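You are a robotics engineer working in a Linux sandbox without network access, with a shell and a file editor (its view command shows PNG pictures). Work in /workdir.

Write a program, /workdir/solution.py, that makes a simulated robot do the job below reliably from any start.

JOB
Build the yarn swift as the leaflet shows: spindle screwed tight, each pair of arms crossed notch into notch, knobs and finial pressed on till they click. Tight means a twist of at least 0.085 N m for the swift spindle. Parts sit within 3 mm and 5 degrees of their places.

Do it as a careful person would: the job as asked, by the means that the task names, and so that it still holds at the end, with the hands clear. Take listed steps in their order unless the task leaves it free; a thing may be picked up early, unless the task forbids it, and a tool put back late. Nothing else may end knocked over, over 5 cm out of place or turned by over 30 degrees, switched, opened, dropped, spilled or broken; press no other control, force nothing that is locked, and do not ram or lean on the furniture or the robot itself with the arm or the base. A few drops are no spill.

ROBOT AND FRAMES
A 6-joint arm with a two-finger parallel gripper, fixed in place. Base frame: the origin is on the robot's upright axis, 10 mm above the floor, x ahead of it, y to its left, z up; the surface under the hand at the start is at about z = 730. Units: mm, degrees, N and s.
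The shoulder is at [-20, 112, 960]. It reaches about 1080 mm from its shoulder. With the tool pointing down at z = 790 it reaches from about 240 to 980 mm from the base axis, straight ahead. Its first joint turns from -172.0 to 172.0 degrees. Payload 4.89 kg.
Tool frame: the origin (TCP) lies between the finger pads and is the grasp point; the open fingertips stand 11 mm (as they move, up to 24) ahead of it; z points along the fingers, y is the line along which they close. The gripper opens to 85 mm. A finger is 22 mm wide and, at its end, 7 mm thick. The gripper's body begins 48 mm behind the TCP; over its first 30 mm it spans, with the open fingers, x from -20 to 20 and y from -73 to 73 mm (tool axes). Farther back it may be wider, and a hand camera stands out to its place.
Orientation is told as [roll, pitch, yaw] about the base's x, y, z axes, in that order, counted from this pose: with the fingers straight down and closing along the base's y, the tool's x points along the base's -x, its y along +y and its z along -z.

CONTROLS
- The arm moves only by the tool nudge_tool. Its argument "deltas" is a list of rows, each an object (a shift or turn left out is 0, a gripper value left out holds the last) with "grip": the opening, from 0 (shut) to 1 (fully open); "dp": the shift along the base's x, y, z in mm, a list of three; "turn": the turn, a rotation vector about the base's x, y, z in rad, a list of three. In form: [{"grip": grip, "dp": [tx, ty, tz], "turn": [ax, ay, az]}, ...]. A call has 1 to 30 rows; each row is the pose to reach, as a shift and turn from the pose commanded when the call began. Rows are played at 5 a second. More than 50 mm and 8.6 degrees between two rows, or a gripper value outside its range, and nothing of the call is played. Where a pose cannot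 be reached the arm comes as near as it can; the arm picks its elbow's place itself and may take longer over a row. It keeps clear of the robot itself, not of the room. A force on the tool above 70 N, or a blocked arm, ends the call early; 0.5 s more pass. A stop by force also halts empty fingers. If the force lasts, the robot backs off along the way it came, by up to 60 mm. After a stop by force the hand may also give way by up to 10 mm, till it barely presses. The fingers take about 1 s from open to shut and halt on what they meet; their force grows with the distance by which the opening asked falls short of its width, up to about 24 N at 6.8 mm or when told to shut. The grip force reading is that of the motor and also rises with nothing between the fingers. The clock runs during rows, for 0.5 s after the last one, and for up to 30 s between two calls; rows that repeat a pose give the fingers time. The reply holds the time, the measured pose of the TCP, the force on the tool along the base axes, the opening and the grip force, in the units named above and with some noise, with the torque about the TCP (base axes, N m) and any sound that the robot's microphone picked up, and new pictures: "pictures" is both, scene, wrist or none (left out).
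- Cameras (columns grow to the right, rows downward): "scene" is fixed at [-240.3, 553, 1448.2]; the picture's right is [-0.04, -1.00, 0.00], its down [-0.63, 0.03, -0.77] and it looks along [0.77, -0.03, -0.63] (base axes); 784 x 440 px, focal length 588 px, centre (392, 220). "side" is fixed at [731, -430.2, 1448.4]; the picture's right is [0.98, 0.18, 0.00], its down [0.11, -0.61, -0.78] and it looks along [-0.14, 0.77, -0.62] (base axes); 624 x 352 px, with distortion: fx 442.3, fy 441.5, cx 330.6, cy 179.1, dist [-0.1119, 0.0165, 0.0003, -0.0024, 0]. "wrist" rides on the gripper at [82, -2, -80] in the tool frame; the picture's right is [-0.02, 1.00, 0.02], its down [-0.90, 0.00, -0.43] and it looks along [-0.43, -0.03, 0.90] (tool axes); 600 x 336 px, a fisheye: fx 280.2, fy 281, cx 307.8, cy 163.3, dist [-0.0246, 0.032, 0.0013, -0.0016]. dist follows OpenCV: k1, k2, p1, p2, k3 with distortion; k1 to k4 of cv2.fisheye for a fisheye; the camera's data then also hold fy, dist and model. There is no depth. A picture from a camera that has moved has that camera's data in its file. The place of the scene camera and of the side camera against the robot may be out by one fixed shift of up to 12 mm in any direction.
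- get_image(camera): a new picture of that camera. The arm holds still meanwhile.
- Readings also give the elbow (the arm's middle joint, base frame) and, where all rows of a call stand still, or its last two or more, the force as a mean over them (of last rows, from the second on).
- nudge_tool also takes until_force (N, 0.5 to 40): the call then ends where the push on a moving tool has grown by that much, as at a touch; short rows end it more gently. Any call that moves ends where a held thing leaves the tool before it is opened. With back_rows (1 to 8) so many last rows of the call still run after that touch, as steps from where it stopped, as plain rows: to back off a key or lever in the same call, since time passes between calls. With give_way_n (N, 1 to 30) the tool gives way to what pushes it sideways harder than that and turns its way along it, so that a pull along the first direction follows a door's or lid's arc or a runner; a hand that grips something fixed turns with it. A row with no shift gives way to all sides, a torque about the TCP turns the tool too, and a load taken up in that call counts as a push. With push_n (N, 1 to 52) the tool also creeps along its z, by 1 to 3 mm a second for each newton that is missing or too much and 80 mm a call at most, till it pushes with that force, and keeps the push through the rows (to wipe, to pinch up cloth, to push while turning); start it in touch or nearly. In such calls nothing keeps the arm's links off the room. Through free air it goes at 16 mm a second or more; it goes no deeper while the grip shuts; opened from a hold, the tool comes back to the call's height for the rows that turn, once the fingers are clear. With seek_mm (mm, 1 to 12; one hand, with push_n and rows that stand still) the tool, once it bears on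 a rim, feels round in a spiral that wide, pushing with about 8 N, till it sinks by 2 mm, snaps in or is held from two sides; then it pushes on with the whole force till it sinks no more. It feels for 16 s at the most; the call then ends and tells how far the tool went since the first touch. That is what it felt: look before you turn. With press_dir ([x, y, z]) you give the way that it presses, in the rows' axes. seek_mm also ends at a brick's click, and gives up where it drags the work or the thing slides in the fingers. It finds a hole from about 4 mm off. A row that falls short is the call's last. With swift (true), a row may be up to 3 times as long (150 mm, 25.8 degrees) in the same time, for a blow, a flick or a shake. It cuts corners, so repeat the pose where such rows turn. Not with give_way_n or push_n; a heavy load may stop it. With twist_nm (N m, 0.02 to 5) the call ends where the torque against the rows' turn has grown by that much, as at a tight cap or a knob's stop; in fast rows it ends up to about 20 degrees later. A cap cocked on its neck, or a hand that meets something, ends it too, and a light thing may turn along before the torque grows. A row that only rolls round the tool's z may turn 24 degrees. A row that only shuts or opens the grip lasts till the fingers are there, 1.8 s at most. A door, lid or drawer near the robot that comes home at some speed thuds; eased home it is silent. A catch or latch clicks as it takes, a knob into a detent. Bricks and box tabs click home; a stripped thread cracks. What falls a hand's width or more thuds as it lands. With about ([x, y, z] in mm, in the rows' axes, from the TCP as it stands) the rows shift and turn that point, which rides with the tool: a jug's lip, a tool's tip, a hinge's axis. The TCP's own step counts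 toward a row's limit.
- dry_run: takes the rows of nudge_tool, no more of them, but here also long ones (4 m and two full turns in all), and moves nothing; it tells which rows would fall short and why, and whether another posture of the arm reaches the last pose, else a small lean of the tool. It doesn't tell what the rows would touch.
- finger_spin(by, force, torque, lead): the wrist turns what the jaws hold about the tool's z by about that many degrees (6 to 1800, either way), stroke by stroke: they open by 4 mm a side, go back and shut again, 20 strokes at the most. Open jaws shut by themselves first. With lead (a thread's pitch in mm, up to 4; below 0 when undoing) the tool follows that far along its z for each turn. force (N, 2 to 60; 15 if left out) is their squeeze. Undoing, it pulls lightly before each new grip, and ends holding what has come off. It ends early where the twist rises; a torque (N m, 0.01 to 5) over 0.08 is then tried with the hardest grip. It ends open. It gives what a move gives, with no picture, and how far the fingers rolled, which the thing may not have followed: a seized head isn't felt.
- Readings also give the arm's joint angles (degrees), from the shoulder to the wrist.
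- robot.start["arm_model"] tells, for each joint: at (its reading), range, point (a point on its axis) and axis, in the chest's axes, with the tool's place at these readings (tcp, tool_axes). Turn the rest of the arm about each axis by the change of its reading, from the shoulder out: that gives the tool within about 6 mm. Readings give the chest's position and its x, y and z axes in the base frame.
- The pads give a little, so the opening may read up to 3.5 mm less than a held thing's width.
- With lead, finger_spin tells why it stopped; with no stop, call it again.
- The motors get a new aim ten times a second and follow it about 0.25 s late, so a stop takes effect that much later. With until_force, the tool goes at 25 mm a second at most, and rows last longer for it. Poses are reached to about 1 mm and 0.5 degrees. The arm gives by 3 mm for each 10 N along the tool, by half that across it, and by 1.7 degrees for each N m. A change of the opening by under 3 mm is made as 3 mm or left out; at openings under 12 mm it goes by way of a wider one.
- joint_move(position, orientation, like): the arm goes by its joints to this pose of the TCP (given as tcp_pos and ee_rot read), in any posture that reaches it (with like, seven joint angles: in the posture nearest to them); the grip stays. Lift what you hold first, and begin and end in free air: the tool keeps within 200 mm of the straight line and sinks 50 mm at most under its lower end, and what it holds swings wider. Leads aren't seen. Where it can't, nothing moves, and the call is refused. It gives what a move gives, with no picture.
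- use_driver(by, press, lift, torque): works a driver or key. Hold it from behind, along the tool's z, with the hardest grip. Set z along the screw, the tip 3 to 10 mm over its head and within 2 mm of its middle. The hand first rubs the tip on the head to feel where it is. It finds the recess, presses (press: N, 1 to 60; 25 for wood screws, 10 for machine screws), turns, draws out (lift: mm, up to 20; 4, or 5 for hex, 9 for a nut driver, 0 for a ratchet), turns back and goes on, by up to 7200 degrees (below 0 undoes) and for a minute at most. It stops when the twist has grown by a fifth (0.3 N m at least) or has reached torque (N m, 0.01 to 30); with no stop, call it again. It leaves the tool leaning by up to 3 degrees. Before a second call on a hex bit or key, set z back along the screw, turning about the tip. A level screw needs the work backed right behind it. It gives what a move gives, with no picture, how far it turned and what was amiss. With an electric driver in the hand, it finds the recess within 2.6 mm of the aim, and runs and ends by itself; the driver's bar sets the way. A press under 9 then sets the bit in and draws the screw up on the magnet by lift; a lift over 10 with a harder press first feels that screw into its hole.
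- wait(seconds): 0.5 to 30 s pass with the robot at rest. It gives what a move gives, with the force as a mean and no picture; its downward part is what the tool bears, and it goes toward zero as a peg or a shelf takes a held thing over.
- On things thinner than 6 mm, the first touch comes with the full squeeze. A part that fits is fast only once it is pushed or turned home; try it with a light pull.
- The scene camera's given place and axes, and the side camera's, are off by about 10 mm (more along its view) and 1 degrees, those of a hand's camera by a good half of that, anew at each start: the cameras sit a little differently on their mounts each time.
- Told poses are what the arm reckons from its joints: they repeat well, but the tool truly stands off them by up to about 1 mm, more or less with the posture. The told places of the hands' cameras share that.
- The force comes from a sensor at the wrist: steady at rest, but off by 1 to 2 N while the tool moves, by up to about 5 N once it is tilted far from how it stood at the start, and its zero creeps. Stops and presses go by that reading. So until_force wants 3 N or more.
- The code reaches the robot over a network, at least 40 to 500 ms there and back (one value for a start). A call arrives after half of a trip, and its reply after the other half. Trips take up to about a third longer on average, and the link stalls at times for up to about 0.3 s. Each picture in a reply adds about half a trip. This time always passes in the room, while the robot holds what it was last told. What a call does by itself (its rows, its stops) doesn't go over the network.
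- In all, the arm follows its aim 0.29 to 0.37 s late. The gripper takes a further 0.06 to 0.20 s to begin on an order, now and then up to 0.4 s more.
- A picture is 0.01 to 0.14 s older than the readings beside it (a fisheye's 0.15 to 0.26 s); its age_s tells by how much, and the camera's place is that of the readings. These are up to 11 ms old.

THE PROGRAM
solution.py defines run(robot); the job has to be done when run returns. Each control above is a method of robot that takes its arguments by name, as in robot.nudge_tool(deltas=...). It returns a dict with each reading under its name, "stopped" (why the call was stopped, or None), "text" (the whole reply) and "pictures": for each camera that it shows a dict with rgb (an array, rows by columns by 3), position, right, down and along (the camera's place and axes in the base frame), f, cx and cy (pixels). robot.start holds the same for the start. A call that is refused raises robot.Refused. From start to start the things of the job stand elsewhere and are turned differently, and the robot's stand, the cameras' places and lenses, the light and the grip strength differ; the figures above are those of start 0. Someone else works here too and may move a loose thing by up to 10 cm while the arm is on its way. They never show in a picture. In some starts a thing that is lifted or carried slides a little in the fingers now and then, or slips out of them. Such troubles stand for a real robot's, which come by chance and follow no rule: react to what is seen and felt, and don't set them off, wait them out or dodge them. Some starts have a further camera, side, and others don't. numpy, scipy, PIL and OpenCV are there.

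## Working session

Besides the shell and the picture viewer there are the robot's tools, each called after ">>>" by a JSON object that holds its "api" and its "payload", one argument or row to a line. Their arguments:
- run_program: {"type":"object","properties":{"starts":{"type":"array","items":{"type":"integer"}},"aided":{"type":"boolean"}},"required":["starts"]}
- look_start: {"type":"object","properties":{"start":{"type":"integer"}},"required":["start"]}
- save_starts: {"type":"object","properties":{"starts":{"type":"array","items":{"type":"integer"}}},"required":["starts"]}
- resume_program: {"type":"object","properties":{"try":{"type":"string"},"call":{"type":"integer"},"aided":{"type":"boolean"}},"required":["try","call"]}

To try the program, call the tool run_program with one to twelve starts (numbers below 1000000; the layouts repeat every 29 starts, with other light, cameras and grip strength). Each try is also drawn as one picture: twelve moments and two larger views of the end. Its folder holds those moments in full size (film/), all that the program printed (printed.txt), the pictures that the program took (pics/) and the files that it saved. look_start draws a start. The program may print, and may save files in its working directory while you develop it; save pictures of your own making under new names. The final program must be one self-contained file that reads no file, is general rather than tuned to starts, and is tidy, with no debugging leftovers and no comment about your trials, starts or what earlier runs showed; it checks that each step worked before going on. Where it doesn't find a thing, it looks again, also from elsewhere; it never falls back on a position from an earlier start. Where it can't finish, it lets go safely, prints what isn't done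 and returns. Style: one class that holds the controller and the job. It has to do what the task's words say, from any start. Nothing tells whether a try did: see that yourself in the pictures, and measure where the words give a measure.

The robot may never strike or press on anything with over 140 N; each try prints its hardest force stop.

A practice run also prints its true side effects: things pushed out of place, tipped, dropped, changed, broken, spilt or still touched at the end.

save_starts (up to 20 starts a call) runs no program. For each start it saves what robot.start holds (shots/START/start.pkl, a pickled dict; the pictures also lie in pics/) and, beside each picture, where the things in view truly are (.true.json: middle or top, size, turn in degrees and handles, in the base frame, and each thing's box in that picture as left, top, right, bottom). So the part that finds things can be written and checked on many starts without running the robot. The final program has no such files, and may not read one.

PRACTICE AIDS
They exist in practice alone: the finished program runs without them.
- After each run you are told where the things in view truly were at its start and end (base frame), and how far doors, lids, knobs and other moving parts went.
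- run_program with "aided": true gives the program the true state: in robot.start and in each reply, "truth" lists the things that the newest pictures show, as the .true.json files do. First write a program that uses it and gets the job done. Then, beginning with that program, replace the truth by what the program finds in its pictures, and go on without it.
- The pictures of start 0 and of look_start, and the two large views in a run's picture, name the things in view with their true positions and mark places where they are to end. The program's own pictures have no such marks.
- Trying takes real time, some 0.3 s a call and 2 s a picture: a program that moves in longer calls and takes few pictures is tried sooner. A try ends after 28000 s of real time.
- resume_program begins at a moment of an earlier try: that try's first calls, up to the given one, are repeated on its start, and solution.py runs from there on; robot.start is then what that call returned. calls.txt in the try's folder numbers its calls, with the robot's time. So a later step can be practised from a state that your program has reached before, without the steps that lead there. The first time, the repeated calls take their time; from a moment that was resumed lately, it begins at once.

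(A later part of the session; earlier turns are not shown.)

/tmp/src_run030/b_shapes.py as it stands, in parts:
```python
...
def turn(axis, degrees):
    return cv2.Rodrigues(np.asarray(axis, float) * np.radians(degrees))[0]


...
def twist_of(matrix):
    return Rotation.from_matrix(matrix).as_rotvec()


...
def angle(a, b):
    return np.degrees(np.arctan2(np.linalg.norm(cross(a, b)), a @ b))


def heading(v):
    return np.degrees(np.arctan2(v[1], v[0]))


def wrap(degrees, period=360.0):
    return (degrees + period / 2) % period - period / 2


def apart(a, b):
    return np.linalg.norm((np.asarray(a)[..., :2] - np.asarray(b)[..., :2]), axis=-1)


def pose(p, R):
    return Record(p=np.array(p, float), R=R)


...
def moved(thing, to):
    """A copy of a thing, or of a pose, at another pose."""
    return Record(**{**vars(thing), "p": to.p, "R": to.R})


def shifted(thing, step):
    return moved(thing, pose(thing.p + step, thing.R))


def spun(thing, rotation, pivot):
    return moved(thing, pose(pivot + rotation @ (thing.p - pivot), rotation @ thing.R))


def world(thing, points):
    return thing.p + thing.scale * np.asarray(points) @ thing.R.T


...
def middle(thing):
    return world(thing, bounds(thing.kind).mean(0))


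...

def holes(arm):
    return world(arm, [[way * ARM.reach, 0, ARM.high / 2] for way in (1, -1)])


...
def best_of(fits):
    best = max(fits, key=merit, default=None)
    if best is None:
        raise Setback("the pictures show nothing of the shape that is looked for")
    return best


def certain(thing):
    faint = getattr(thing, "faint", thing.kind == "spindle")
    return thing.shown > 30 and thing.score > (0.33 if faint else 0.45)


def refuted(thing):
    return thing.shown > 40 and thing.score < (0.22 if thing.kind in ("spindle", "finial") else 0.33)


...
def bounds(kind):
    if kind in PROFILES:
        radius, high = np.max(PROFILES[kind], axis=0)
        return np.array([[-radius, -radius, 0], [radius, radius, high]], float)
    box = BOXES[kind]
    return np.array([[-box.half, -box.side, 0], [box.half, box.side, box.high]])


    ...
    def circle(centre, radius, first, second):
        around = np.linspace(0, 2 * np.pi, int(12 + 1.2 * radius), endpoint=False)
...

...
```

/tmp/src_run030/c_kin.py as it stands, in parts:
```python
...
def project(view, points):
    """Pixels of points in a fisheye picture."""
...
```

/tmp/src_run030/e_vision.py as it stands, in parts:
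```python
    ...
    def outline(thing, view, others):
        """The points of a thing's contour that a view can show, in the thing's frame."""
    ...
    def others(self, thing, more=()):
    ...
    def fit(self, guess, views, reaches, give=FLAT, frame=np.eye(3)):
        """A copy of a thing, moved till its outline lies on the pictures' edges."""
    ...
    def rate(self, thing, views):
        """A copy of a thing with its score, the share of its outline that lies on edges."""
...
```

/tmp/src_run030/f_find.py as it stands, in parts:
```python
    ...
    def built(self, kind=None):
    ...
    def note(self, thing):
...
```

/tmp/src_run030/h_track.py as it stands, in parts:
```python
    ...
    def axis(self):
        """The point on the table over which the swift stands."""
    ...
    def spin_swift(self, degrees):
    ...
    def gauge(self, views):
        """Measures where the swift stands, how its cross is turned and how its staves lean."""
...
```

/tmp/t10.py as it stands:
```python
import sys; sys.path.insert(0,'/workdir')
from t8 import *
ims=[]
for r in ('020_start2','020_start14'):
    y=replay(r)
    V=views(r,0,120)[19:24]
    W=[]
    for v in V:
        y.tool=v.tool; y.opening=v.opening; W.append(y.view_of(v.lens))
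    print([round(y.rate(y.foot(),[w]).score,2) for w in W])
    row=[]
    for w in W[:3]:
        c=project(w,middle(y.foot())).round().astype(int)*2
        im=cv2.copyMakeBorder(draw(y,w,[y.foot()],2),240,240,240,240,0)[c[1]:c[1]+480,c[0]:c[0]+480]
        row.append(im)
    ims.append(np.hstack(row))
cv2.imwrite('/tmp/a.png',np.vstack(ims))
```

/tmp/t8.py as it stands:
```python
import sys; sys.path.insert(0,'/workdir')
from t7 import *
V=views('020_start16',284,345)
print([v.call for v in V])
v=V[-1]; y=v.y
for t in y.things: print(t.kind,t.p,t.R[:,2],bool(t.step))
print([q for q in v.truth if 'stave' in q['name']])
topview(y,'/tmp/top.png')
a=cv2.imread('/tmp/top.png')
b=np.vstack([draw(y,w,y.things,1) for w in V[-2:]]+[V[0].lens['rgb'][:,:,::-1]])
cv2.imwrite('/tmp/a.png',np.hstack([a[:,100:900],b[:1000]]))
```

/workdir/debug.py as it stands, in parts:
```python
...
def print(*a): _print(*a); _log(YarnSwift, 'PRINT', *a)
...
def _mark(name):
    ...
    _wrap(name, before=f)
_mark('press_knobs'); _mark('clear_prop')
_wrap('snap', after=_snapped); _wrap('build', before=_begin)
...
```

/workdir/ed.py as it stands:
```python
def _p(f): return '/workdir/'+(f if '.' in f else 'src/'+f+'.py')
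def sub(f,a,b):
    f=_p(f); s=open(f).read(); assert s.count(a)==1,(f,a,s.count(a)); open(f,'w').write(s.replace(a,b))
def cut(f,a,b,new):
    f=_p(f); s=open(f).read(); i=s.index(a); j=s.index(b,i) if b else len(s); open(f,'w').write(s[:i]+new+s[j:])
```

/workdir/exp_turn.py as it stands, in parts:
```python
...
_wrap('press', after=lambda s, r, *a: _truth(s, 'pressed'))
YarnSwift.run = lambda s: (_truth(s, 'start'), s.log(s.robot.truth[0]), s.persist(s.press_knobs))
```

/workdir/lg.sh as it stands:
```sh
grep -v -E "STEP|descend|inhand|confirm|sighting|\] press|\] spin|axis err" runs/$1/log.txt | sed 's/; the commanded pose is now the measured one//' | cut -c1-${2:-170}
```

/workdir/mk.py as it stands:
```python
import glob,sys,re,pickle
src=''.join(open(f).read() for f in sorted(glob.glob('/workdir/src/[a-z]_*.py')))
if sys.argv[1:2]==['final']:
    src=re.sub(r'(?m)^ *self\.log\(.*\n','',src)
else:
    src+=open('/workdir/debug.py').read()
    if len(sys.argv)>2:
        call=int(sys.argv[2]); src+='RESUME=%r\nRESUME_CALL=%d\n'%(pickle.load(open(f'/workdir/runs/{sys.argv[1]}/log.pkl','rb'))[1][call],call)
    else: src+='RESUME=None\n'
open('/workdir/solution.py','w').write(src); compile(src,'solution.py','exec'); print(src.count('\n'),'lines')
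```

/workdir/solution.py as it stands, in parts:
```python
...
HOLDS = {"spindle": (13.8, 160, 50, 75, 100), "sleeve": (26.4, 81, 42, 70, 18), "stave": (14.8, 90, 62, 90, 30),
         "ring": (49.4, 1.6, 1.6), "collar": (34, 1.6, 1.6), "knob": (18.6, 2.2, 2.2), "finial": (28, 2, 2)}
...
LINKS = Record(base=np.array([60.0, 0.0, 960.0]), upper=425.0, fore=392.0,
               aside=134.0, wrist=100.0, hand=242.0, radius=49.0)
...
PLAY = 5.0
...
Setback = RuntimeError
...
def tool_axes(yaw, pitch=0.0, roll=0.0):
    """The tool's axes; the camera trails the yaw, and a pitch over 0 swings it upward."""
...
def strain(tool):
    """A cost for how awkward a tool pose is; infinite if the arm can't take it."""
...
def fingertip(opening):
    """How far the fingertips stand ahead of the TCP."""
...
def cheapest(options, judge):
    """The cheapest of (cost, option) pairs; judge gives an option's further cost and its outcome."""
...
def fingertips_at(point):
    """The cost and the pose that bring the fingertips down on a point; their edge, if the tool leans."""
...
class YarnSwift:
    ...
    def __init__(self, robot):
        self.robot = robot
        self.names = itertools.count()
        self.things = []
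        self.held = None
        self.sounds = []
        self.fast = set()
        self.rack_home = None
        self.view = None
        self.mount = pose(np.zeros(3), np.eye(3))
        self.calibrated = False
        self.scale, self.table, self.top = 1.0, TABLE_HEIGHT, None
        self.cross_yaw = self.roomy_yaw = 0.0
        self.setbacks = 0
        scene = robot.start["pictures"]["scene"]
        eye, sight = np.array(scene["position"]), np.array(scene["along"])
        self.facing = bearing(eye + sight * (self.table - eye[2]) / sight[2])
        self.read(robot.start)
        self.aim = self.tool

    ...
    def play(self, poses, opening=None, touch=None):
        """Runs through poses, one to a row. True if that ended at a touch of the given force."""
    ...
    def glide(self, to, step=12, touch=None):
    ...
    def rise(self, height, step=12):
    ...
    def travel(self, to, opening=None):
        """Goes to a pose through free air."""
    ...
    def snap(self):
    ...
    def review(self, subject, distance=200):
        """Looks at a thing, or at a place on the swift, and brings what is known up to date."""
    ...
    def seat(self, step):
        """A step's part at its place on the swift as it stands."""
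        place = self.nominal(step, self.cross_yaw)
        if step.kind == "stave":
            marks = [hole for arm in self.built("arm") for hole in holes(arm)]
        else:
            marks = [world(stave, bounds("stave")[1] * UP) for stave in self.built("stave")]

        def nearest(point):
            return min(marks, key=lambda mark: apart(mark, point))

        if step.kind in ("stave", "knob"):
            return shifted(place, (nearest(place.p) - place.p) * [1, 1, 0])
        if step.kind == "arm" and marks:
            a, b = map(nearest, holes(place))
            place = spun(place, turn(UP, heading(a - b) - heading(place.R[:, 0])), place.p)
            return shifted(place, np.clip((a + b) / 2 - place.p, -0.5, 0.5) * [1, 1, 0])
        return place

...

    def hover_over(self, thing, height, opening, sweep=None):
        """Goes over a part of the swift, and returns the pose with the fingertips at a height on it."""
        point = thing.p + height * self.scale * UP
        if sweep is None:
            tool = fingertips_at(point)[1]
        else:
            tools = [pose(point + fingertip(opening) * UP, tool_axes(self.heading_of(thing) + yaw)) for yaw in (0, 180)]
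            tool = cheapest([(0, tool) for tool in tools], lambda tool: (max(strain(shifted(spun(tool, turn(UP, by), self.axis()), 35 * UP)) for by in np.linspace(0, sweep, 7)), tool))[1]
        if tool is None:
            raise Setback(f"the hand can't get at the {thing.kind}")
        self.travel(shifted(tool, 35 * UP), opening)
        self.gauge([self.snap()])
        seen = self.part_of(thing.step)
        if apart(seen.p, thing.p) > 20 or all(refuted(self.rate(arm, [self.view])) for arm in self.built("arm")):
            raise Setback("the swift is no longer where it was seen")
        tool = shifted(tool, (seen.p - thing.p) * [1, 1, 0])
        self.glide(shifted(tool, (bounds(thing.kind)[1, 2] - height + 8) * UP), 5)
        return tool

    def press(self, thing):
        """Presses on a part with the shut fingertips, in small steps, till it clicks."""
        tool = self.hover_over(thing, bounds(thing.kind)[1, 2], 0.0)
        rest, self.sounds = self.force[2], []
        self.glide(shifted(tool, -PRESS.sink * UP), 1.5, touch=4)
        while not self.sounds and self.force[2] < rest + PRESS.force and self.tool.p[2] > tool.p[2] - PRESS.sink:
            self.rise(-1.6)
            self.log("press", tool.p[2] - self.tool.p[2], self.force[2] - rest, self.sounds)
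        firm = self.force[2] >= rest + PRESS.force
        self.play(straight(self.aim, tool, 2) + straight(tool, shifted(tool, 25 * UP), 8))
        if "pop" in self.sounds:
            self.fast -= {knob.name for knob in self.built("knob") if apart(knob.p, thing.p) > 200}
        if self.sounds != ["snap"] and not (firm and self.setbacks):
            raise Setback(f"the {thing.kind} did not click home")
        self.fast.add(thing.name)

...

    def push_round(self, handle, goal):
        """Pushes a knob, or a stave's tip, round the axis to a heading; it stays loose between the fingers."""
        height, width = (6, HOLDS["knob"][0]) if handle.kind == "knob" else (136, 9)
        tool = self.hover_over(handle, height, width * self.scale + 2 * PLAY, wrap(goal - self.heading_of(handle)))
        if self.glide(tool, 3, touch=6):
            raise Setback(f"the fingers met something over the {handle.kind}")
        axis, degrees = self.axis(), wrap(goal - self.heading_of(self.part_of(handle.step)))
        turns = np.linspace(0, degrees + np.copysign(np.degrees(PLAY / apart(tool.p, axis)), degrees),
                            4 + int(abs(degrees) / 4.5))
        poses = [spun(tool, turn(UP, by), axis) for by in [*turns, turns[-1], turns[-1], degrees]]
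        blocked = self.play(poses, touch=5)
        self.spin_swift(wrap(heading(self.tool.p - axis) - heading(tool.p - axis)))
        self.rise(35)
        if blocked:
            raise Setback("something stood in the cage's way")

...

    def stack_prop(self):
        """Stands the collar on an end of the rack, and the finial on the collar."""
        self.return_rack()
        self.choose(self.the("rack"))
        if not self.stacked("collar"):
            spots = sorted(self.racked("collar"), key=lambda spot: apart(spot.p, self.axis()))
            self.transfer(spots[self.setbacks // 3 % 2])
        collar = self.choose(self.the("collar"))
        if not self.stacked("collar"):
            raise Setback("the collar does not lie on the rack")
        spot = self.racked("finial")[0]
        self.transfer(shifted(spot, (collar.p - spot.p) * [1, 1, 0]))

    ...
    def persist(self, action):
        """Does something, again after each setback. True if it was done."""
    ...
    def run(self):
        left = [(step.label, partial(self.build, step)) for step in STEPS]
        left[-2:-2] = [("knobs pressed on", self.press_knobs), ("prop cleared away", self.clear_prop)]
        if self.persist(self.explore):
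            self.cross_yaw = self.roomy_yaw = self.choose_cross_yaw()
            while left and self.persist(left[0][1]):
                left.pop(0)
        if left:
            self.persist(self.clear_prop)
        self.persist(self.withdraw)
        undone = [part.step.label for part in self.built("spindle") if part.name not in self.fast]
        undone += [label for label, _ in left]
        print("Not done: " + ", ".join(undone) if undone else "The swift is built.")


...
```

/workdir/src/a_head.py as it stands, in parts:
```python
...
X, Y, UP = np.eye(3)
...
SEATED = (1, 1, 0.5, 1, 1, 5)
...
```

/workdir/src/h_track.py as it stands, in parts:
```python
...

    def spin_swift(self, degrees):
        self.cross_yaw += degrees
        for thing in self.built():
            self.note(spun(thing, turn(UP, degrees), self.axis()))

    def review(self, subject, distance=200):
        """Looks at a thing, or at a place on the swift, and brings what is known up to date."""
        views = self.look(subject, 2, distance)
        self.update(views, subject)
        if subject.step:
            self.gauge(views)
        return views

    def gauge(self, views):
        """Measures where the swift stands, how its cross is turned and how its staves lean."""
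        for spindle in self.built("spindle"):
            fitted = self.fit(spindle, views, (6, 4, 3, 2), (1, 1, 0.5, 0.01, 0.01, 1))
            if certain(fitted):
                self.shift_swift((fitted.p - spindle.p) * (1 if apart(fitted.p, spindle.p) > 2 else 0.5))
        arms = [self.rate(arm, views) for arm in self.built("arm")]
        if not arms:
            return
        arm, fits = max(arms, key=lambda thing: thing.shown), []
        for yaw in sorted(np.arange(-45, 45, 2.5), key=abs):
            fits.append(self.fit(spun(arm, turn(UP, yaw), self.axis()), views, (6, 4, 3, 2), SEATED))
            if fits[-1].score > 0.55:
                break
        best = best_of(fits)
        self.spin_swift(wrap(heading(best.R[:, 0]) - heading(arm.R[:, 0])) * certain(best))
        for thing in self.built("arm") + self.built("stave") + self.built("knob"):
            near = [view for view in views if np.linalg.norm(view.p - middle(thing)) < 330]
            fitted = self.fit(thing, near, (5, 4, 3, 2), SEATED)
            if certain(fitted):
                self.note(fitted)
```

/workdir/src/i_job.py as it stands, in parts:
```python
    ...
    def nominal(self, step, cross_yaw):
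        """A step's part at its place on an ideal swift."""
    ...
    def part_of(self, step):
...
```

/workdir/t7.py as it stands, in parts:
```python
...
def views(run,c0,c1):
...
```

```bash
cd /workdir && cat t7.py t10.py; grep -v TRUTH runs/031_start61/log.txt | cut -c1-260 | head -50; ls runs | tail -20
```

```text
from t6 import *
import os
def views(run,c0,c1):
    L,S=pickle.load(open(f'/workdir/runs/{run}/log.pkl','rb'))
    files=sorted(glob.glob(f'/workdir/runs/{run}/pics/*_wrist.png'),key=lambda f:int(os.path.basename(f).split('_')[0]))
    files=files[-len(L):]
    V=[]
    for l,f in zip(L,files):
        if c0<=l['call']<=c1:
            y=blank(); vars(y).update(pickle.loads(l['state'])); y.names=itertools.count(10**6); y.log=print
            for t in y.things: t.step = t.step and next((s for s in STEPS if (s.kind,s.seat,s.quarter)==(t.step.kind,t.step.seat,t.step.quarter)),t.step)
            c=dict(l['c']); c['rgb']=cv2.imread(f)[:,:,::-1].copy()
            v=y.view_of(c); v.truth=l['truth']; v.call=l['call']; v.y=y; v.file=f; y.view=v; V.append(v)
    return V
if __name__=='__main__':
    V=views(sys.argv[1],int(sys.argv[2]),int(sys.argv[3]))
    print([(v.call,v.file[-13:]) for v in V])
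    ims=[]
    for v in V[:6]:
        y=v.y; c=project(v,y.axis()+205*y.scale*UP).round().astype(int)
        im=cv2.copyMakeBorder(v.lens['rgb'][:,:,::-1],60,60,60,60,0)[c[1]:c[1]+120,c[0]:c[0]+120]
        ims.append(cv2.resize(im,None,fx=3.3,fy=3.3,interpolation=cv2.INTER_CUBIC))
    cv2.imwrite('/tmp/a.png',np.vstack([np.hstack(ims[:3]),np.hstack(ims[3:6])]))
    for q in V[-1].truth:
        if 'arm' in q['name'] or 'stave' in q['name'] or 'sleeve' in q['name'] or 'spindle' in q['name']: print({k:q[k] for k in q if k not in ('box','size')})
from t7 import *
def crop(y,v,t,n=160,mark=True):
    c=project(v,middle(t)); r=np.linalg.norm(project(v,middle(t)+1.6*extent(t)*v.R[:,0])-c); k=n/2/r
    M=np.array([[k,0,n/2-k*c[0]],[0,k,n/2-k*c[1]]])
    im=cv2.warpAffine(v.lens['rgb'][:,:,::-1].copy(),M,(n,n),flags=cv2.INTER_CUBIC)
    if mark:
        o=y.outline(t,v,y.others(t,v.held))
        for u in (project(v,world(t,o.points))-c)*k+n/2: cv2.circle(im,(int(round(u[0])),int(round(u[1]))),1,(0,255,0),-1)
        q=y.rate(t,[v]); cv2.putText(im,'%d %.2f/%d d%d'%(v.call,q.score,q.shown,np.linalg.norm(v.p-t.p)),(2,12),0,.4,(255,255,255))
    return im
def at(y,V,kind,p):
    y.things=[t for t in y.things if t.kind!=kind]
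    G=[y.resting(kind,r,yaw,np.array(p,float)) for r in RESTS[kind] for yaw in (range(0,180,30) if r[0] is Y else [0])]
    W=y.nearest_views(G[0],V,4)
    return best_of(y.examine(g,W) for g in G),W
if __name__=='__main__':
    rows=[]
    for run,c0,c1,p in (('024_start17',0,60,(857,322)),('024_start17',940,956,(857,322)),('024_start21',993,1014,(203,522)),('024_start17',745,758,(717,115)),('024_start17',130,146,(721,728)),('024_start21',815,826,(274,561))):
        V=views(run,c0,c1); y=V[-1].y
        for v in V: y.mount_camera(v)
        t,W=at(y,V,'finial',p); print(t.score,t.shown,y.colour(t,W),middle(t)); W=(W*4)[:4]
        rows.append(np.hstack([crop(y,v,t,mark=m) for v in W for m in (True,False)]))
    cv2.imwrite('/tmp/a.png',np.vstack(rows))
[480] {'name': 'stone foot', 'centre': [548.0, -345.0, 765.0], 'size': [148.0, 148.0, 44.0], 'yaw': -15.0, 'tilt': 0, 'foot_top_z': [743.0, 787.0]}
[480] === STEP press_knobs cpu 1
[484] prop 131.09 32.36
[487]   axis err [ 0.65 -0.59] 1.23
[494]   axis err [ 0.67 -0.48] 1.21
[497] press 2.41 3.9 []
[498] press 2.71 6.7 []
[499] press 3.11 8.7 []
[500] press 3.41 12.4 []
[501] !! nudge_tool snap 
[501] press 4.21 13.4 ['snap']
[505]   axis err [ 0.67 -0.48] 1.21
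[512]   axis err [ 0.75 -0.47] 1.19
[515] press 3.04 3.6 []
[516] press 3.24 5.8 []
[517] !! nudge_tool snap 
[517] press 4.24 6.1 ['snap']
[521]   axis err [ 0.75 -0.47] 1.19
[528]   axis err [ 0.77 -0.46] 1.18
[531] press 2.97 4.1 []
[532] press 3.17 6.5 []
[533] press 3.57 8.5 []
[534] press 3.77 12.2 []
[535] press 3.97 14.7 []
[536] !! nudge_tool snap 
[536] press 5.17 16.8 ['snap']
[540]   axis err [ 0.77 -0.46] 1.18
[547]   axis err [ 0.82 -0.53] 1.18
[550] press 2.77 3.9 []
[551] press 2.97 6.2 []
[552] press 3.17 8.4 []
[553] press 3.47 11.5 []
[554] press 3.57 14.0 []
[555] press 3.57 17.4 []
[556] !! nudge_tool snap 
[556] press 4.67 18.6 ['snap']
[560]   axis err [ 0.82 -0.53] 1.18
025_start55
025_start57
026_start30
026_start42
026_start46
026_start65
026_start73
026_start82
026_start84
026_start86
027_start86
028_start86
029_start0
030_start59
030_start60
030_start61
030_start71
030_start77
030_start83
031_start61
```

```bash
cd /workdir && cp -r src /tmp/src_ctx8_start && sh lg.sh 030_start60 | grep -n -B3 -A3 "no longer" | head -30; sed -n 1,200p src/c_kin.py | grep -n "^def " ; grep -n "^def " src/b_shapes.py src/c_kin.py | awk -F'def ' '{printf "%s; ", $2}'; grep -n -A8 "^def certain\|^def refuted\|^def merit\|^def best_of\|^def fingertips_at\|^def cheapest\|^def strain" src/b_shapes.py src/c_kin.py | cut -d- -f3- | grep -v '^$' | head -70
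```

```text
33-[496] pick rac(486,691,747.5)0.77 lean 0 grasp [-50.     0.    22.69] gap 9.0
34-[508] prop 130.65 31.91
35-[523] !! nudge_tool snap 
36:[534] PRINT Setback: the swift is no longer where it was seen.
37-[545] prop 130.47 31.79
38-[552] !! nudge_tool snap 
39-[572] !! nudge_tool snap 
3:def bearing(p):
7:def polar(degrees, radius, z):
12:def tool_axes(yaw, pitch=0.0, roll=0.0):
17:def lean(tool):
21:def posture(tool):
47:def strain(tool):
56:def station(tool):
66:def span(a, b):
74:def curve(a, b, step, degrees):
82:def shortened(stations, clear):
89:def wander(start, goal, clear):
105:def straight(a, b, step):
113:def fingertip(opening):
119:def hand_boxes(opening):
135:def hand_corners(opening):
140:def hand_gap(tool, opening, cloud):
146:def twins(thing):
157:def grasps(thing):
192:def centred(held):
unit(v):; cross(a, b):; turn(axis, degrees):; twist(vector):; twist_of(matrix):; swing(a, b):; angle(a, b):; heading(v):; wrap(degrees, period=360.0):; apart(a, b):; pose(p, R):; compose(a, b):; inverse(a):; moved(thing, to):; shifted(thing, step):; spun(thing, rotation, pivot):; world(thing, points):; local(thing, points):; middle(thing):; extent(thing):; holes(arm):; upright(thing):; merit(thing):; best_of(fits):; certain(thing):; refuted(thing):; lowest(thing):; bounds(kind):; section(kind):; box_gap(cloud, boxes):; cloud_of(things):; seen_from(frame, cloud):; gap_to(thing, cloud):; inside(kind, points, depth):; creases(kind):; contour(kind, eye):; screened(kind, points, eye):; skin(kind):; bearing(p):; polar(degrees, radius, z):; tool_axes(yaw, pitch=0.0, roll=0.0):; lean(tool):; posture(tool):; strain(tool):; station(tool):; span(a, b):; curve(a, b, step, degrees):; shortened(stations, clear):; wander(start, goal, clear):; straight(a, b, step):; fingertip(opening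):; hand_boxes(opening):; hand_corners(opening):; hand_gap(tool, opening, cloud):; twins(thing):; grasps(thing):; centred(held):; cheapest(options, judge):; fingertips_at(point):; project(view, points):; sample(image, pixels):; src/b_shapes.py:95:def merit(thing):
    return thing.score
src/b_shapes.py:99:def best_of(fits):
    best = max(fits, key=merit, default=None)
    if best is None:
        raise Setback("the pictures show nothing of the shape that is looked for")
    return best
src/b_shapes.py:106:def certain(thing):
    faint = getattr(thing, "faint", thing.kind == "spindle")
    return thing.shown > 30 and thing.score > (0.33 if faint else 0.45)
src/b_shapes.py:111:def refuted(thing):
    return thing.shown > 40 and thing.score < (0.22 if thing.kind in ("spindle", "finial") else 0.33)
def lowest(thing):
    return world(thing, creases(thing.kind)[0])[:, 2].min()
@lru_cache(None)
src/c_kin.py:47:def strain(tool):
    """A cost for how awkward a tool pose is; infinite if the arm can't take it."""
    tilt = lean(tool)
    if tilt > 62:
        return np.inf
    arm = posture(tool)
    return 0.7 * (tilt / 45) ** 2 + 1 - arm.slack + abs(arm.roll) / 500 if arm.slack > 0 else np.inf
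src/c_kin.py:204:def cheapest(options, judge):
    """The cheapest of (cost, option) pairs; judge gives an option's further cost and its outcome."""
    best = np.inf, None
    for cost, option in sorted(options, key=lambda pair: pair[0]):
        if cost >= best[0] - 0.05:
            break
        further, outcome = judge(option)
        if cost + further < best[0]:
            best = cost + further, outcome
src/c_kin.py:216:def fingertips_at(point):
    """The cost and the pose that bring the fingertips down on a point; their edge, if the tool leans."""
    poses = [pose(point - axes @ [10 * bool(pitch), 0, fingertip(0)], axes)
             for pitch in (0, -12, -28) for axes in [tool_axes(bearing(point), pitch)]]
    return cheapest([(lean(tool) / 5, tool) for tool in poses], lambda tool: (strain(shifted(tool, 35 * UP)), tool))
def project(view, points):
    """Pixels of points in a fisheye picture."""
```

```bash
cd /workdir && export OMP_NUM_THREADS=1 OPENBLAS_NUM_THREADS=1 && python3 - <<'E'
from ed import *
cut('h_track','    def spin_swift','    def review','''    def spin_swift(self, degrees, halves=(0, 1)):
        """Turns what is known of the cage; a half is an upper and a lower arm with their staves and knobs."""
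        self.cross_yaw += degrees * len(halves) / 2
        for thing in self.built():
            if thing.step.quarter % 2 in halves:
                self.note(spun(thing, turn(UP, degrees), self.axis()))

''')
cut('h_track','        arms = [self.rate(arm, views) for arm in self.built("arm")]',None,'''        arms = sorted((self.rate(arm, views) for arm in self.built("arm")), key=lambda arm: -arm.shown)
        for arm in arms[:1]:
            self.spin_swift(self.turn_of(arm, views, 45))
        for arm in [arm for arm in arms if arm.step.quarter != arms[0].step.quarter][:1]:
            self.spin_swift(self.turn_of(self.part_of(arm.step), views, 5), [arm.step.quarter])
        for thing in self.built("arm") + self.built("stave") + self.built("knob"):
            near = [view for view in views if np.linalg.norm(view.p - middle(thing)) < 330]
            fitted = self.fit(thing, near, (5, 4, 3, 2), SEATED)
            if certain(fitted):
                self.note(fitted)

    def turn_of(self, arm, views, most):
        """How far an arm has turned round the axis since it was last seen."""
        fits = []
        for yaw in sorted(np.arange(-most, most + 1, 2.5), key=abs):
            fits.append(self.fit(spun(arm, turn(UP, yaw), self.axis()), views, (6, 4, 3, 2), SEATED))
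            if fits[-1].score > 0.55:
                break
        best = best_of(fits)
        self.log("turn_of", arm.step.label, arm.step.quarter, best.score, best.shown, heading(best.R[:, 0]), len(fits))
        return wrap(heading(best.R[:, 0]) - heading(arm.R[:, 0])) * certain(best)
''')
E
python3 mk.py; cat > t11.py <<'E'
from t10 import *
run,c0,c1=sys.argv[1],int(sys.argv[2]),int(sys.argv[3])
V=views(run,c0,c1)
ims=[]
for v in V:
    y=v.y; print('--',v.call, round(y.cross_yaw,1)); y.log=lambda *a: print('  ',*[round(x,2) if isinstance(x,float) else x for x in a])
    y.gauge([v]); print('   ',[(round(heading(a.R[:,0]),1),round(y.rate(a,[v]).score,2),y.rate(a,[v]).shown) for a in y.built('arm')])
    im=v.lens['rgb'][:,:,::-1].copy()
    for t in y.built('arm')+y.built('knob'):
        o=y.outline(t,v,y.others(t,v.held))
        for u in project(v,world(t,o.points)): cv2.circle(im,(int(round(u[0])),int(round(u[1]))),0,(0,255,0),-1)
    ims.append(im)
ims=(ims*4)[:4]
cv2.imwrite('/tmp/a.png',np.vstack([np.hstack(ims[:2]),np.hstack(ims[2:])]))
E
python3 t11.py 030_start60 524 535; python3 t11.py 031_start61 490 548 | head -40;  python3 t11.py 030_start60 524 540 >/dev/null
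```

```text
2220 lines
-- 526 49.6
   turn_of lower arm 1 0.77 88 -40.42 1
   turn_of upper arm 0 0.68 71 52.12 1
    [(np.float64(-40.4), np.float64(0.73), 87), (np.float64(49.5), np.float64(0.15), 48), (np.float64(-40.3), np.float64(0.71), 36), (np.float64(52.1), np.float64(0.68), 71)]
-- 534 -35.7
   turn_of upper arm 0 0.43 154 -30.49 37
   turn_of upper arm 1 0.7 113 -118.74 5
    [(np.float64(-35.7), np.float64(0.18), 102), (np.float64(-33.1), np.float64(0.27), 140), (np.float64(-118.2), np.float64(0.77), 111), (np.float64(-118.7), np.float64(0.72), 114)]
-- 494 -120.1
   turn_of upper arm 1 0.73 140 -25.87 3
   turn_of upper arm 0 0.79 112 -115.13 1
    [(np.float64(-25.3), np.float64(0.77), 96), (np.float64(-25.8), np.float64(0.77), 134), (np.float64(-115.1), np.float64(0.79), 113), (np.float64(-114.8), np.float64(0.67), 78)]
-- 505 -115.9
   turn_of lower arm 1 0.77 97 -25.37 1
   turn_of upper arm 0 0.7 63 -114.93 1
    [(np.float64(-25.9), np.float64(0.39), 22), (np.float64(-25.4), np.float64(0.79), 94), (np.float64(-114.9), np.float64(0.7), 63), (np.float64(-115.0), np.float64(0.63), 36)]
-- 512 -29.6
   turn_of upper arm 0 0.72 132 -32.57 2
   turn_of upper arm 1 0.76 118 55.07 1
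    [(np.float64(-32.5), np.float64(0.77), 131), (np.float64(-32.7), np.float64(0.7), 99), (np.float64(55.1), np.float64(0.76), 118), (np.float64(54.6), np.float64(0.75), 108)]
-- 521 -33.7
   turn_of lower arm 0 0.74 96 -32.98 1
   turn_of upper arm 1 0.77 60 55.07 1
    [(np.float64(-32.8), np.float64(0.42), 20), (np.float64(-33.0), np.float64(0.74), 96), (np.float64(55.1), np.float64(0.69), 36), (np.float64(55.1), np.float64(0.77), 60)]
-- 528 59.8
   turn_of upper arm 1 0.64 137 144.62 2
   turn_of upper arm 0 0.7 112 54.34 1
    [(np.float64(144.3), np.float64(0.62), 102), (np.float64(144.6), np.float64(0.7), 132), (np.float64(54.1), np.float64(0.68), 113), (np.float64(53.8), np.float64(0.74), 111)]
-- 540 55.6
   turn_of lower arm 1 0.69 96 143.95 1
   turn_of upper arm 0 0.77 63 53.87 1
    [(np.float64(144.2), np.float64(0.39), 21), (np.float64(144.0), np.float64(0.72), 93), (np.float64(54.6), np.float64(0.68), 36), (np.float64(53.9), np.float64(0.77), 63)]
-- 547 150.1
   turn_of upper arm 0 0.68 134 146.31 1
   turn_of upper arm 1 0.68 118 -125.9 1
    [(np.float64(146.2), np.float64(0.67), 106), (np.float64(146.3), np.float64(0.71), 133), (np.float64(-126.2), np.float64(0.69), 118), (np.float64(-126.4), np.float64(0.72), 107)]
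```

View /tmp/a.png

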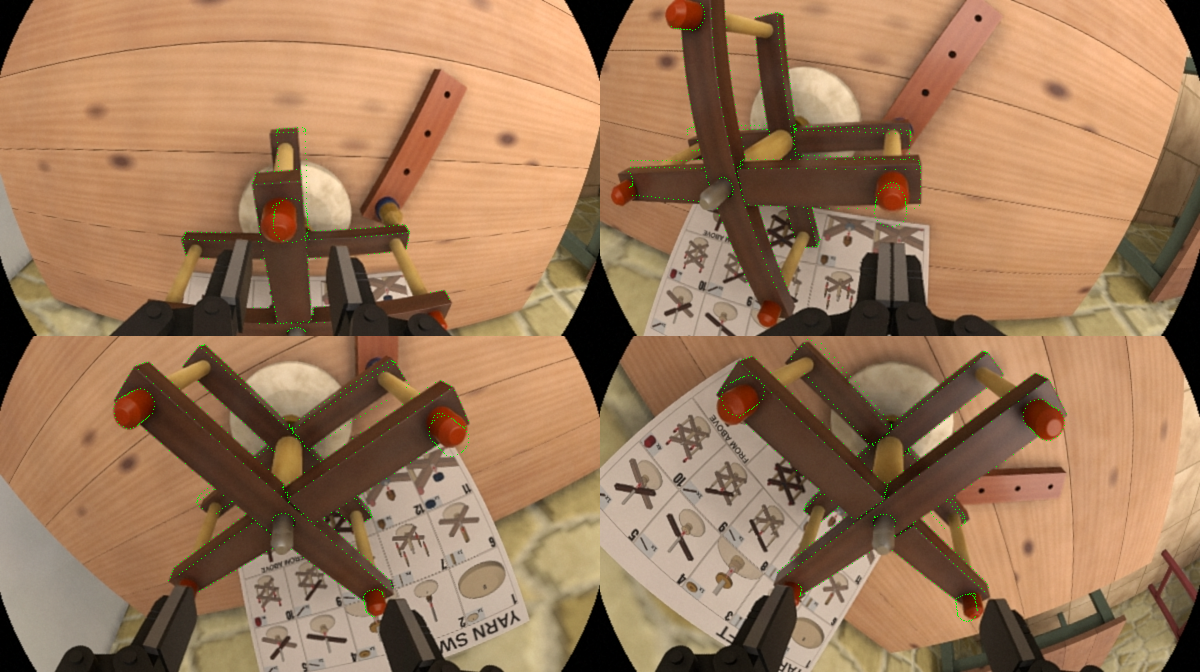

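```bash
cd /workdir && export OMP_NUM_THREADS=1 OPENBLAS_NUM_THREADS=1 && cat > /tmp/q.py <<'E'
import sys; sys.path.insert(0,'/workdir')
from t10 import *
for run,c0,c1 in (('030_start60',400,600),):
  V=views(run,c0,c1)
  for v in V[::6]+[v for v in V if v.call==534]:
    y=v.y; out=[]
    for a in y.built('arm'):
        n=y.nominal(a.step,heading(a.R[:,0])-90*a.step.quarter)
        out+=[((middle(a)-middle(n))@n.R).round(1), np.degrees(twist_of(a.R@n.R.T)@n.R)[:2].round(1)]
    print(v.call,*out)
  y.log=lambda *a:0
  for a in y.built('arm'):
    f=best_of(y.fit(moved(a,y.nominal(a.step,heading(a.R[:,0])-90*a.step.quarter+d)),[v],(6,4,3,2),SEATED) for d in np.arange(-10,10,2.5))
    n=y.nominal(a.step,heading(f.R[:,0])-90*a.step.quarter)
    print(f.score,f.shown,heading(f.R[:,0]),((middle(f)-middle(n))@n.R).round(1), np.degrees(twist_of(f.R@n.R.T)@n.R)[:2].round(1))
E
python3 /tmp/q.py
```

```text
400 [-0.  -0.2  0.9] [ 0.3 -0.1] [-0.2  0.  -1. ] [-0.7  0.1] [-0.   0.  -0.7] [-0.6 -0.1] [-0.7 -0.2  0.7] [0.9 0. ]
420 [-0.2  0.  -1. ] [-0.7  0.1] [ 0.1 -0.2  1. ] [ 0.3 -0.1] [ 0.2 -0.  -0.7] [-0.6  0.2] [-0.2 -0.3  0.6] [ 0.8 -0.1]
440 [-0.2  0.  -1. ] [-0.7  0.1] [ 0.1 -0.2  1. ] [ 0.3 -0.1] [-0.1  0.4 -0.7] [-0.5  0.1] [-0.3 -0.1  0.6] [ 0.8 -0.1]
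458 [-0.2  0.  -1. ] [-0.7  0.1] [ 0.1 -0.2  1. ] [ 0.3 -0.1] [-0.1  0.4 -0.7] [-0.5  0.1] [-0.3 -0.1  0.6] [ 0.8 -0.1]
473 [-0.2  0.  -1. ] [-0.7  0.1] [ 0.1 -0.2  1. ] [ 0.3 -0.1] [-0.1  0.4 -0.7] [-0.5  0.1] [-0.3 -0.1  0.6] [ 0.8 -0.1]
496 [-0.2  0.  -1. ] [-0.7  0.1] [ 0.1 -0.2  1. ] [ 0.3 -0.1] [-0.1  0.4 -0.7] [-0.5  0.1] [-0.3 -0.1  0.6] [ 0.8 -0.1]
526 [-0.2  0.  -1. ] [-0.7  0.1] [ 0.  -0.2  0.9] [0.3 0. ] [-0.  -0.5  0.7] [ 0.8 -0.1] [ 0.2 -0.4 -0.6] [-0.6 -0.1]
547 [-0.2  0.  -1. ] [-0.7  0.1] [ 0.  -0.2  0.9] [0.3 0. ] [ 0.3 -0.7  0.6] [ 0.8 -0.2] [-0.   0.5 -0.5] [0.2 0.1]
534 [-0.2  0.  -1. ] [-0.7  0.1] [ 0.  -0.2  0.9] [0.3 0. ] [ 0.3 -0.7  0.6] [ 0.8 -0.2] [ 0.1 -0.8 -0.5] [-0.6 -0.1]
0.43079288514801845 106 -30.861701709244468 [-0.1  0.4  0. ] [ 0.1 -0.3]
0.6063761166551705 129 -118.28850315597748 [-0.2 -0.3  0.1] [0.  0.1]
0.6646293988985253 114 -118.76830647552362 [-0.4  0.1  0.1] [ 0.3 -0. ]
0.6726614269666916 151 -30.902779889869127 [-0.3  0.7 -0. ] [0.4 0.2]
```

```bash
cd /workdir && export OMP_NUM_THREADS=1 OPENBLAS_NUM_THREADS=1 && python3 - <<'E'
from ed import *
sub('h_track','''        arms = sorted((self.rate''','''        for arm in self.built("arm"):
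            self.note(moved(arm, self.nominal(arm.step, heading(arm.R[:, 0]) - 90 * arm.step.quarter)))
        arms = sorted((self.rate''')
cut('i_job','    def hover_over','    def press(','''    def hover_over(self, thing, tool, opening):
        """Goes over a part of the swift, and returns a tool pose on it, corrected by a look from there."""
        if tool is None:
            raise Setback(f"the hand can't get at the {thing.kind}")
        self.travel(shifted(tool, 35 * UP), opening)
        self.gauge([self.snap()])
        seen = self.part_of(thing.step)
        if apart(seen.p, thing.p) > 20 or all(refuted(self.rate(arm, [self.view])) for arm in self.built("arm")):
            raise Setback("the swift is no longer where it was seen")
        tool = shifted(tool, (seen.p - thing.p) * [1, 1, 0])
        self.glide(shifted(tool, (tip_of(seen)[2] + fingertip(opening) + 8 - tool.p[2]) * UP), 5)
        return tool

''')
sub('i_job','tool = self.hover_over(thing, bounds(thing.kind)[1, 2], 0.0)','tool = self.hover_over(thing, fingertips_at(tip_of(thing))[1], 0.0)')
sub('i_job','[world(stave, bounds("stave")[1] * UP) for stave in self.built("stave")]','[tip_of(stave) for stave in self.built("stave")]')
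sub('b_shapes','def holes(arm):','''def tip_of(thing):
    return world(thing, bounds(thing.kind)[1] * UP)


def holes(arm):''')
cut('j_prop','    def push_round','    def stack_prop','''    def straddle(self, handle, opening, degrees):
        """A pose with a finger to either side of a knob or a stave's tip, from which the hand can go round."""
        def judge(tool):
            way = [spun(tool, turn(UP, by), self.axis()) for by in np.linspace(0, degrees, 7)]
            return max(strain(shifted(at, 35 * UP)) for at in way), tool

        point = tip_of(handle) + (fingertip(opening) - (15 if handle.kind == "knob" else 9.5) * self.scale) * UP
        return cheapest([(0, pose(point, tool_axes(self.heading_of(handle) + yaw))) for yaw in (0, 180)], judge)[1]

    def push_round(self, handle, goal):
        """Pushes a knob, or a stave's tip, round the axis to a heading; it stays loose between the fingers.

        The cage twists under the push and springs back, so the hand goes further by the lash seen so far.
        """
        def lag():
            return wrap(goal - self.heading_of(self.part_of(handle.step)))

        opening = (HOLDS["knob"][0] if handle.kind == "knob" else 9) * self.scale + 2 * PLAY
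        tool = self.hover_over(handle, self.straddle(handle, opening, lag()), opening)
        if self.glide(tool, 3, touch=6):
            raise Setback(f"the fingers met something over the {handle.kind}")
        axis, degrees = self.axis(), lag()
        turns = np.linspace(0, degrees + np.copysign(self.lash, degrees), 6 + int(abs(degrees) / 4.5))
        blocked = self.play([spun(tool, turn(UP, by), axis) for by in [*turns, turns[-1], turns[-1], degrees]], touch=5)
        self.spin_swift(wrap(heading(self.tool.p - axis) - heading(tool.p - axis)))
        self.rise(35)
        self.gauge([self.snap()])
        self.log("pushed", degrees, "lash", self.lash, "left", lag(), "skew", self.skew(), self.force)
        if blocked:
            raise Setback("something stood in the cage's way")
        self.lash = np.clip(self.lash + np.sign(degrees) * lag(), 1, 9)

    def heading_of(self, part):
        return heading(part.p - self.axis())

    def handle_for(self, degrees):
        """The end of the cage that stays nearest to the robot in a turn."""
        def distance(part):
            return apart(spun(part, turn(UP, degrees / 2), self.axis()).p, LINKS.base) - part.p[2] / 10

        return min(self.built("stave") + self.built("knob"), key=distance)

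    def turn_cage(self, degrees):
        if abs(degrees) >= 2:
            handle = self.handle_for(degrees)
            self.push_round(handle, self.heading_of(handle) + degrees)

    def skew(self):
        """How far the second arms of the crosses are turned beyond the right angle."""
        return np.mean([wrap(heading(b.R[:, 0]) - heading(a.R[:, 0]), 90)
                        for a, b in itertools.product(self.built("arm"), repeat=2) if a.step.quarter < b.step.quarter])

    def square_crosses(self):
        """Takes out the play by which one half of the cage has run ahead of the other in its turns."""
        self.review(self.built("spindle")[0], 260)
        for _ in range(5):
            self.log("skew", self.skew())
            if abs(self.skew()) < 1:
                return
            handle = self.handle_for(0)
            self.push_round(handle, self.heading_of(handle) + self.skew() * (-1) ** handle.step.quarter)

''')
sub('a_head','        self.setbacks = 0\n','        self.lash = 5.5\n        self.setbacks = 0\n')
sub('k_run','''        left[-2:-2] = [("knobs pressed on", self.press_knobs), ("prop cleared away", self.clear_prop)]
''','''        left[-2:-2] = [("knobs pressed on", self.press_knobs), ("prop cleared away", self.clear_prop),
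                       ("crosses set square", self.square_crosses)]
''')
sub('debug.py',"_mark('press_knobs'); _mark('clear_prop')","_mark('press_knobs'); _mark('clear_prop'); _mark('square_crosses')")
sub('exp_turn.py',"s.log(s.robot.truth[0]), s.persist(s.press_knobs))","s.persist(s.press_knobs), s.persist(s.square_crosses))")
sub('h_track','''        self.log("turn_of", arm.step.label, arm.step.quarter, best.score, best.shown, heading(best.R[:, 0]), len(fits))
''','')
E
grep -n -A6 "^def world\|^def bounds" src/b_shapes.py; python3 mk.py; python3 t11.py 030_start60 530 535; python3 mk.py 030_start61 478; cat exp_turn.py >> solution.py
```

```text
70:def world(thing, points):
71-    return thing.p + thing.scale * np.asarray(points) @ thing.R.T
72-
73-
74-def local(thing, points):
75-    return (points - thing.p) @ thing.R / thing.scale
76-
--
124:def bounds(kind):
125-    if kind in PROFILES:
126-        radius, high = np.max(PROFILES[kind], axis=0)
127-        return np.array([[-radius, -radius, 0], [radius, radius, high]], float)
128-    box = BOXES[kind]
129-    return np.array([[-box.half, -box.side, 0], [box.half, box.side, box.high]])
130-
2254 lines
-- 534 -35.7
   turn_of upper arm 0 0.61 150 -31.1 1
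   turn_of upper arm 1 0.67 114 -118.85 3
    [(np.float64(-33.7), np.float64(0.24), 96), (np.float64(-30.9), np.float64(0.7), 143), (np.float64(-118.3), np.float64(0.75), 111), (np.float64(-118.8), np.float64(0.68), 115)]
2255 linesTraceback (most recent call last):
  File "<stdin>", line 89, in <module>
  File "/workdir/ed.py", line 3, in sub
    f=_p(f); s=open(f).read(); assert s.count(a)==1,(f,a,s.count(a)); open(f,'w').write(s.replace(a,b))
                                      ^^^^^^^^^^^^^
AssertionError: ('/workdir/src/a_head.py', '        self.setbacks = 0\n', 0)
```

```bash
cd /workdir && export OMP_NUM_THREADS=1 OPENBLAS_NUM_THREADS=1 && python3 - <<'E'
from ed import *
sub('d_motion','        self.setbacks = 0\n','        self.lash = 5.5\n        self.setbacks = 0\n')
sub('k_run','''        left[-2:-2] = [("knobs pressed on", self.press_knobs), ("prop cleared away", self.clear_prop)]
''','''        left[-2:-2] = [("knobs pressed on", self.press_knobs), ("prop cleared away", self.clear_prop),
                       ("crosses set square", self.square_crosses)]
''')
sub('debug.py',"_mark('press_knobs'); _mark('clear_prop')","_mark('press_knobs'); _mark('clear_prop'); _mark('square_crosses')")
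sub('exp_turn.py',"s.log(s.robot.truth[0]), s.persist(s.press_knobs))","s.persist(s.press_knobs), s.persist(s.square_crosses))")
sub('h_track','''        self.log("turn_of", arm.step.label, arm.step.quarter, best.score, best.shown, heading(best.R[:, 0]), len(fits))
''','')
E
python3 mk.py 030_start61 478; cat exp_turn.py >> solution.py
```

```text
2256 lines
```

>>> {"api": "resume_program", "payload": {
  "try": "030_start61",
  "call": 478,
  "aided": true
}}

```text
start 61: the program ran to its end; ended at 1949 s after 128 calls; force stops 0; side effects: none; picture: runs/032_start61/film.png
truly, at the start (base frame, mm): stone foot middle [548.0, -345.0, 765.0], turned -15.0 degrees; bearing ring middle [798.0, -197.0, 747.0], turned -155.0 degrees; cross arm middle [707.0, -669.0, 752.0], turned 5.0 degrees; cross arm middle [643.0, -476.0, 752.0], turned -3.0 degrees; cross arm middle [723.0, -538.0, 752.0], turned -6.0 degrees; cross arm middle [553.0, -596.0, 752.0], turned 9.0 degrees; cane sleeve middle [491.0, 62.0, 790.0], turned 21.0 degrees; cane stave middle [660.0, -72.0, 815.0], turned 44.0 degrees; cane stave middle [714.0, -61.0, 815.0], turned -78.0 degrees; cane stave middle [769.0, -50.0, 815.0], turned -27.0 degrees; cane stave middle [823.0, -38.0, 815.0], turned -116.0 degrees; top collar middle [608.0, -233.0, 749.0], turned -20.0 degrees; swift spindle middle [610.0, 103.0, 756.0], turned 133.0 degrees; stave knob middle [456.0, -105.0, 753.0], turned -51.0 degrees; stave knob middle [710.0, -245.0, 753.0], turned 66.0 degrees; stave knob middle [873.0, 82.0, 753.0], turned 17.0 degrees
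truly, at the end (base frame, mm): stone foot middle [548.0, -345.0, 765.0], turned -15.0 degrees; cross arm middle [548.0, -346.0, 929.0], turned -173.0 degrees; cross arm middle [548.0, -346.0, 929.0], turned -82.0 degrees; cross arm middle [548.0, -346.0, 819.0], turned -173.0 degrees; cross arm middle [548.0, -346.0, 819.0], turned -83.0 degrees; cane sleeve middle [548.0, -346.0, 874.0], turned -107.0 degrees; cane stave middle [436.0, -360.0, 881.0], turned -88.0 degrees; cane stave middle [660.0, -332.0, 881.0], turned 163.0 degrees; cane stave middle [563.0, -458.0, 881.0], turned -142.0 degrees; cane stave middle [533.0, -234.0, 881.0], turned 93.0 degrees; top collar middle [608.0, -240.0, 767.0], turned 135.0 degrees; swift spindle middle [548.0, -345.0, 869.0], turned -25.0 degrees; stave knob middle [660.0, -332.0, 948.0], turned -149.0 degrees; stave knob middle [436.0, -360.0, 948.0], turned -65.0 degrees; stave knob middle [563.0, -458.0, 948.0], turned -106.0 degrees; stave knob middle [533.0, -234.0, 948.0], turned 73.0 degrees
```

```bash
cd /workdir && sh lg.sh 032_start61 400 | sed -E 's/foot \[.*\(.spi., 869, (-?[0-9.]+), 0\)\]/\1/' | cut -c1-170
```

```text
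[480] TRUTH start -25.0 [(-0.3, 881), (-0.2, 881), (-0.7, 881), (0.3, 881)] model -80.12 [-0.4  -1.46 -1.5 ]
[484] prop 131.07 32.28
[492] pushed -39.58 lash 5.5 left -1.38 skew -0.53 [ 0.4 -0.3 -0.8]
[493] TRUTH turned -25.0 [(0.2, 881), (0.2, 881), (-0.9, 881), (-0.2, 881)] model -117.72 [ 0.4 -0.3 -0.8]
[501] !! nudge_tool snap 
[503] TRUTH pressed -25.0 [(0.2, 881), (0.5, 881), (-0.7, 881), (0.5, 881)] model -117.93 [ 0.2 -0.4 -1. ]
[510] pushed 89.19 lash 6.88 left -0.77 skew -3.6 [ 0.4 -0.4 -0.9]
[511] TRUTH turned -25.0 [(0.9, 881), (1.8, 881), (-1.5, 881), (-1.0, 881)] model -29.23 [ 0.4 -0.4 -0.9]
[518] !! nudge_tool snap 
[520] TRUTH pressed -25.0 [(0.4, 881), (1.2, 881), (-1.7, 881), (-1.5, 881)] model -28.72 [ 0.1 -0.6 -0.8]
[527] pushed 87.92 lash 6.1 left 0.16 skew 1.51 [ 0.4 -0.6 -1.1]
[528] TRUTH turned -25.0 [(-1.0, 881), (-1.2, 881), (0.4, 881), (-0.3, 881)] model 56.92 [ 0.4 -0.6 -1.1]
[535] pushed 4.36 lash 6.27 left 0.04 skew 0.98 [ 0.1 -0.6 -0.8]
[536] TRUTH turned -25.0 [(-0.8, 881), (-1.0, 881), (0.6, 881), (-0.5, 881)] model 61.48 [ 0.1 -0.6 -0.8]
[547] !! nudge_tool snap 
[549] TRUTH pressed -25.0 [(-0.7, 881), (-0.9, 881), (0.2, 881), (-0.7, 881)] model 61.41 [ 0.2 -0.8 -0.9]
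[556] pushed 88.7 lash 6.3 left -0.05 skew -3.4 [ 0.2 -0.4 -0.8]
[557] TRUTH turned -25.0 [(1.5, 881), (0.3, 881), (-1.6, 881), (-1.8, 881)] model 148.09 [ 0.2 -0.4 -0.8]
[564] pushed 4.11 lash 6.25 left -0.38 skew -3.32 [ 0.5 -0.6 -0.9]
[565] TRUTH turned -25.0 [(1.2, 881), (0.3, 881), (-1.9, 881), (-2.0, 881)] model 152.43 [ 0.5 -0.6 -0.9]
[575] !! nudge_tool snap 
[577] TRUTH pressed -25.0 [(0.9, 881), (-0.3, 881), (-1.8, 881), (-1.9, 881)] model 152.35 [ 0.3 -0.5 -1.1]
[584] pushed 37.82 lash 5.87 left 0.27 skew -3.38 [ 0.3 -0.4 -1.1]
[585] TRUTH turned -25.0 [(1.4, 881), (0.4, 881), (-1.7, 881), (-1.6, 881)] model 189.31 [ 0.3 -0.4 -1.1]
[589] skew -2.67
[597] pushed -2.72 lash 6.14 left 1.81 skew 1.21 [ 0.4 -0.4 -1.2]
[598] TRUTH turned -25.0 [(-0.9, 881), (-1.8, 881), (0.6, 881), (0.8, 881)] model 186.92 [ 0.4 -0.4 -1.2]
[598] skew 1.21
[605] pushed 1.31 lash 4.33 left 0.05 skew 0.09 [ 0.2 -0.4 -1.1]
[606] TRUTH turned -25.0 [(0.1, 881), (-0.9, 881), (0.0, 881), (0.2, 881)] model 187.54 [ 0.2 -0.4 -1.1]
[606] skew 0.09
```

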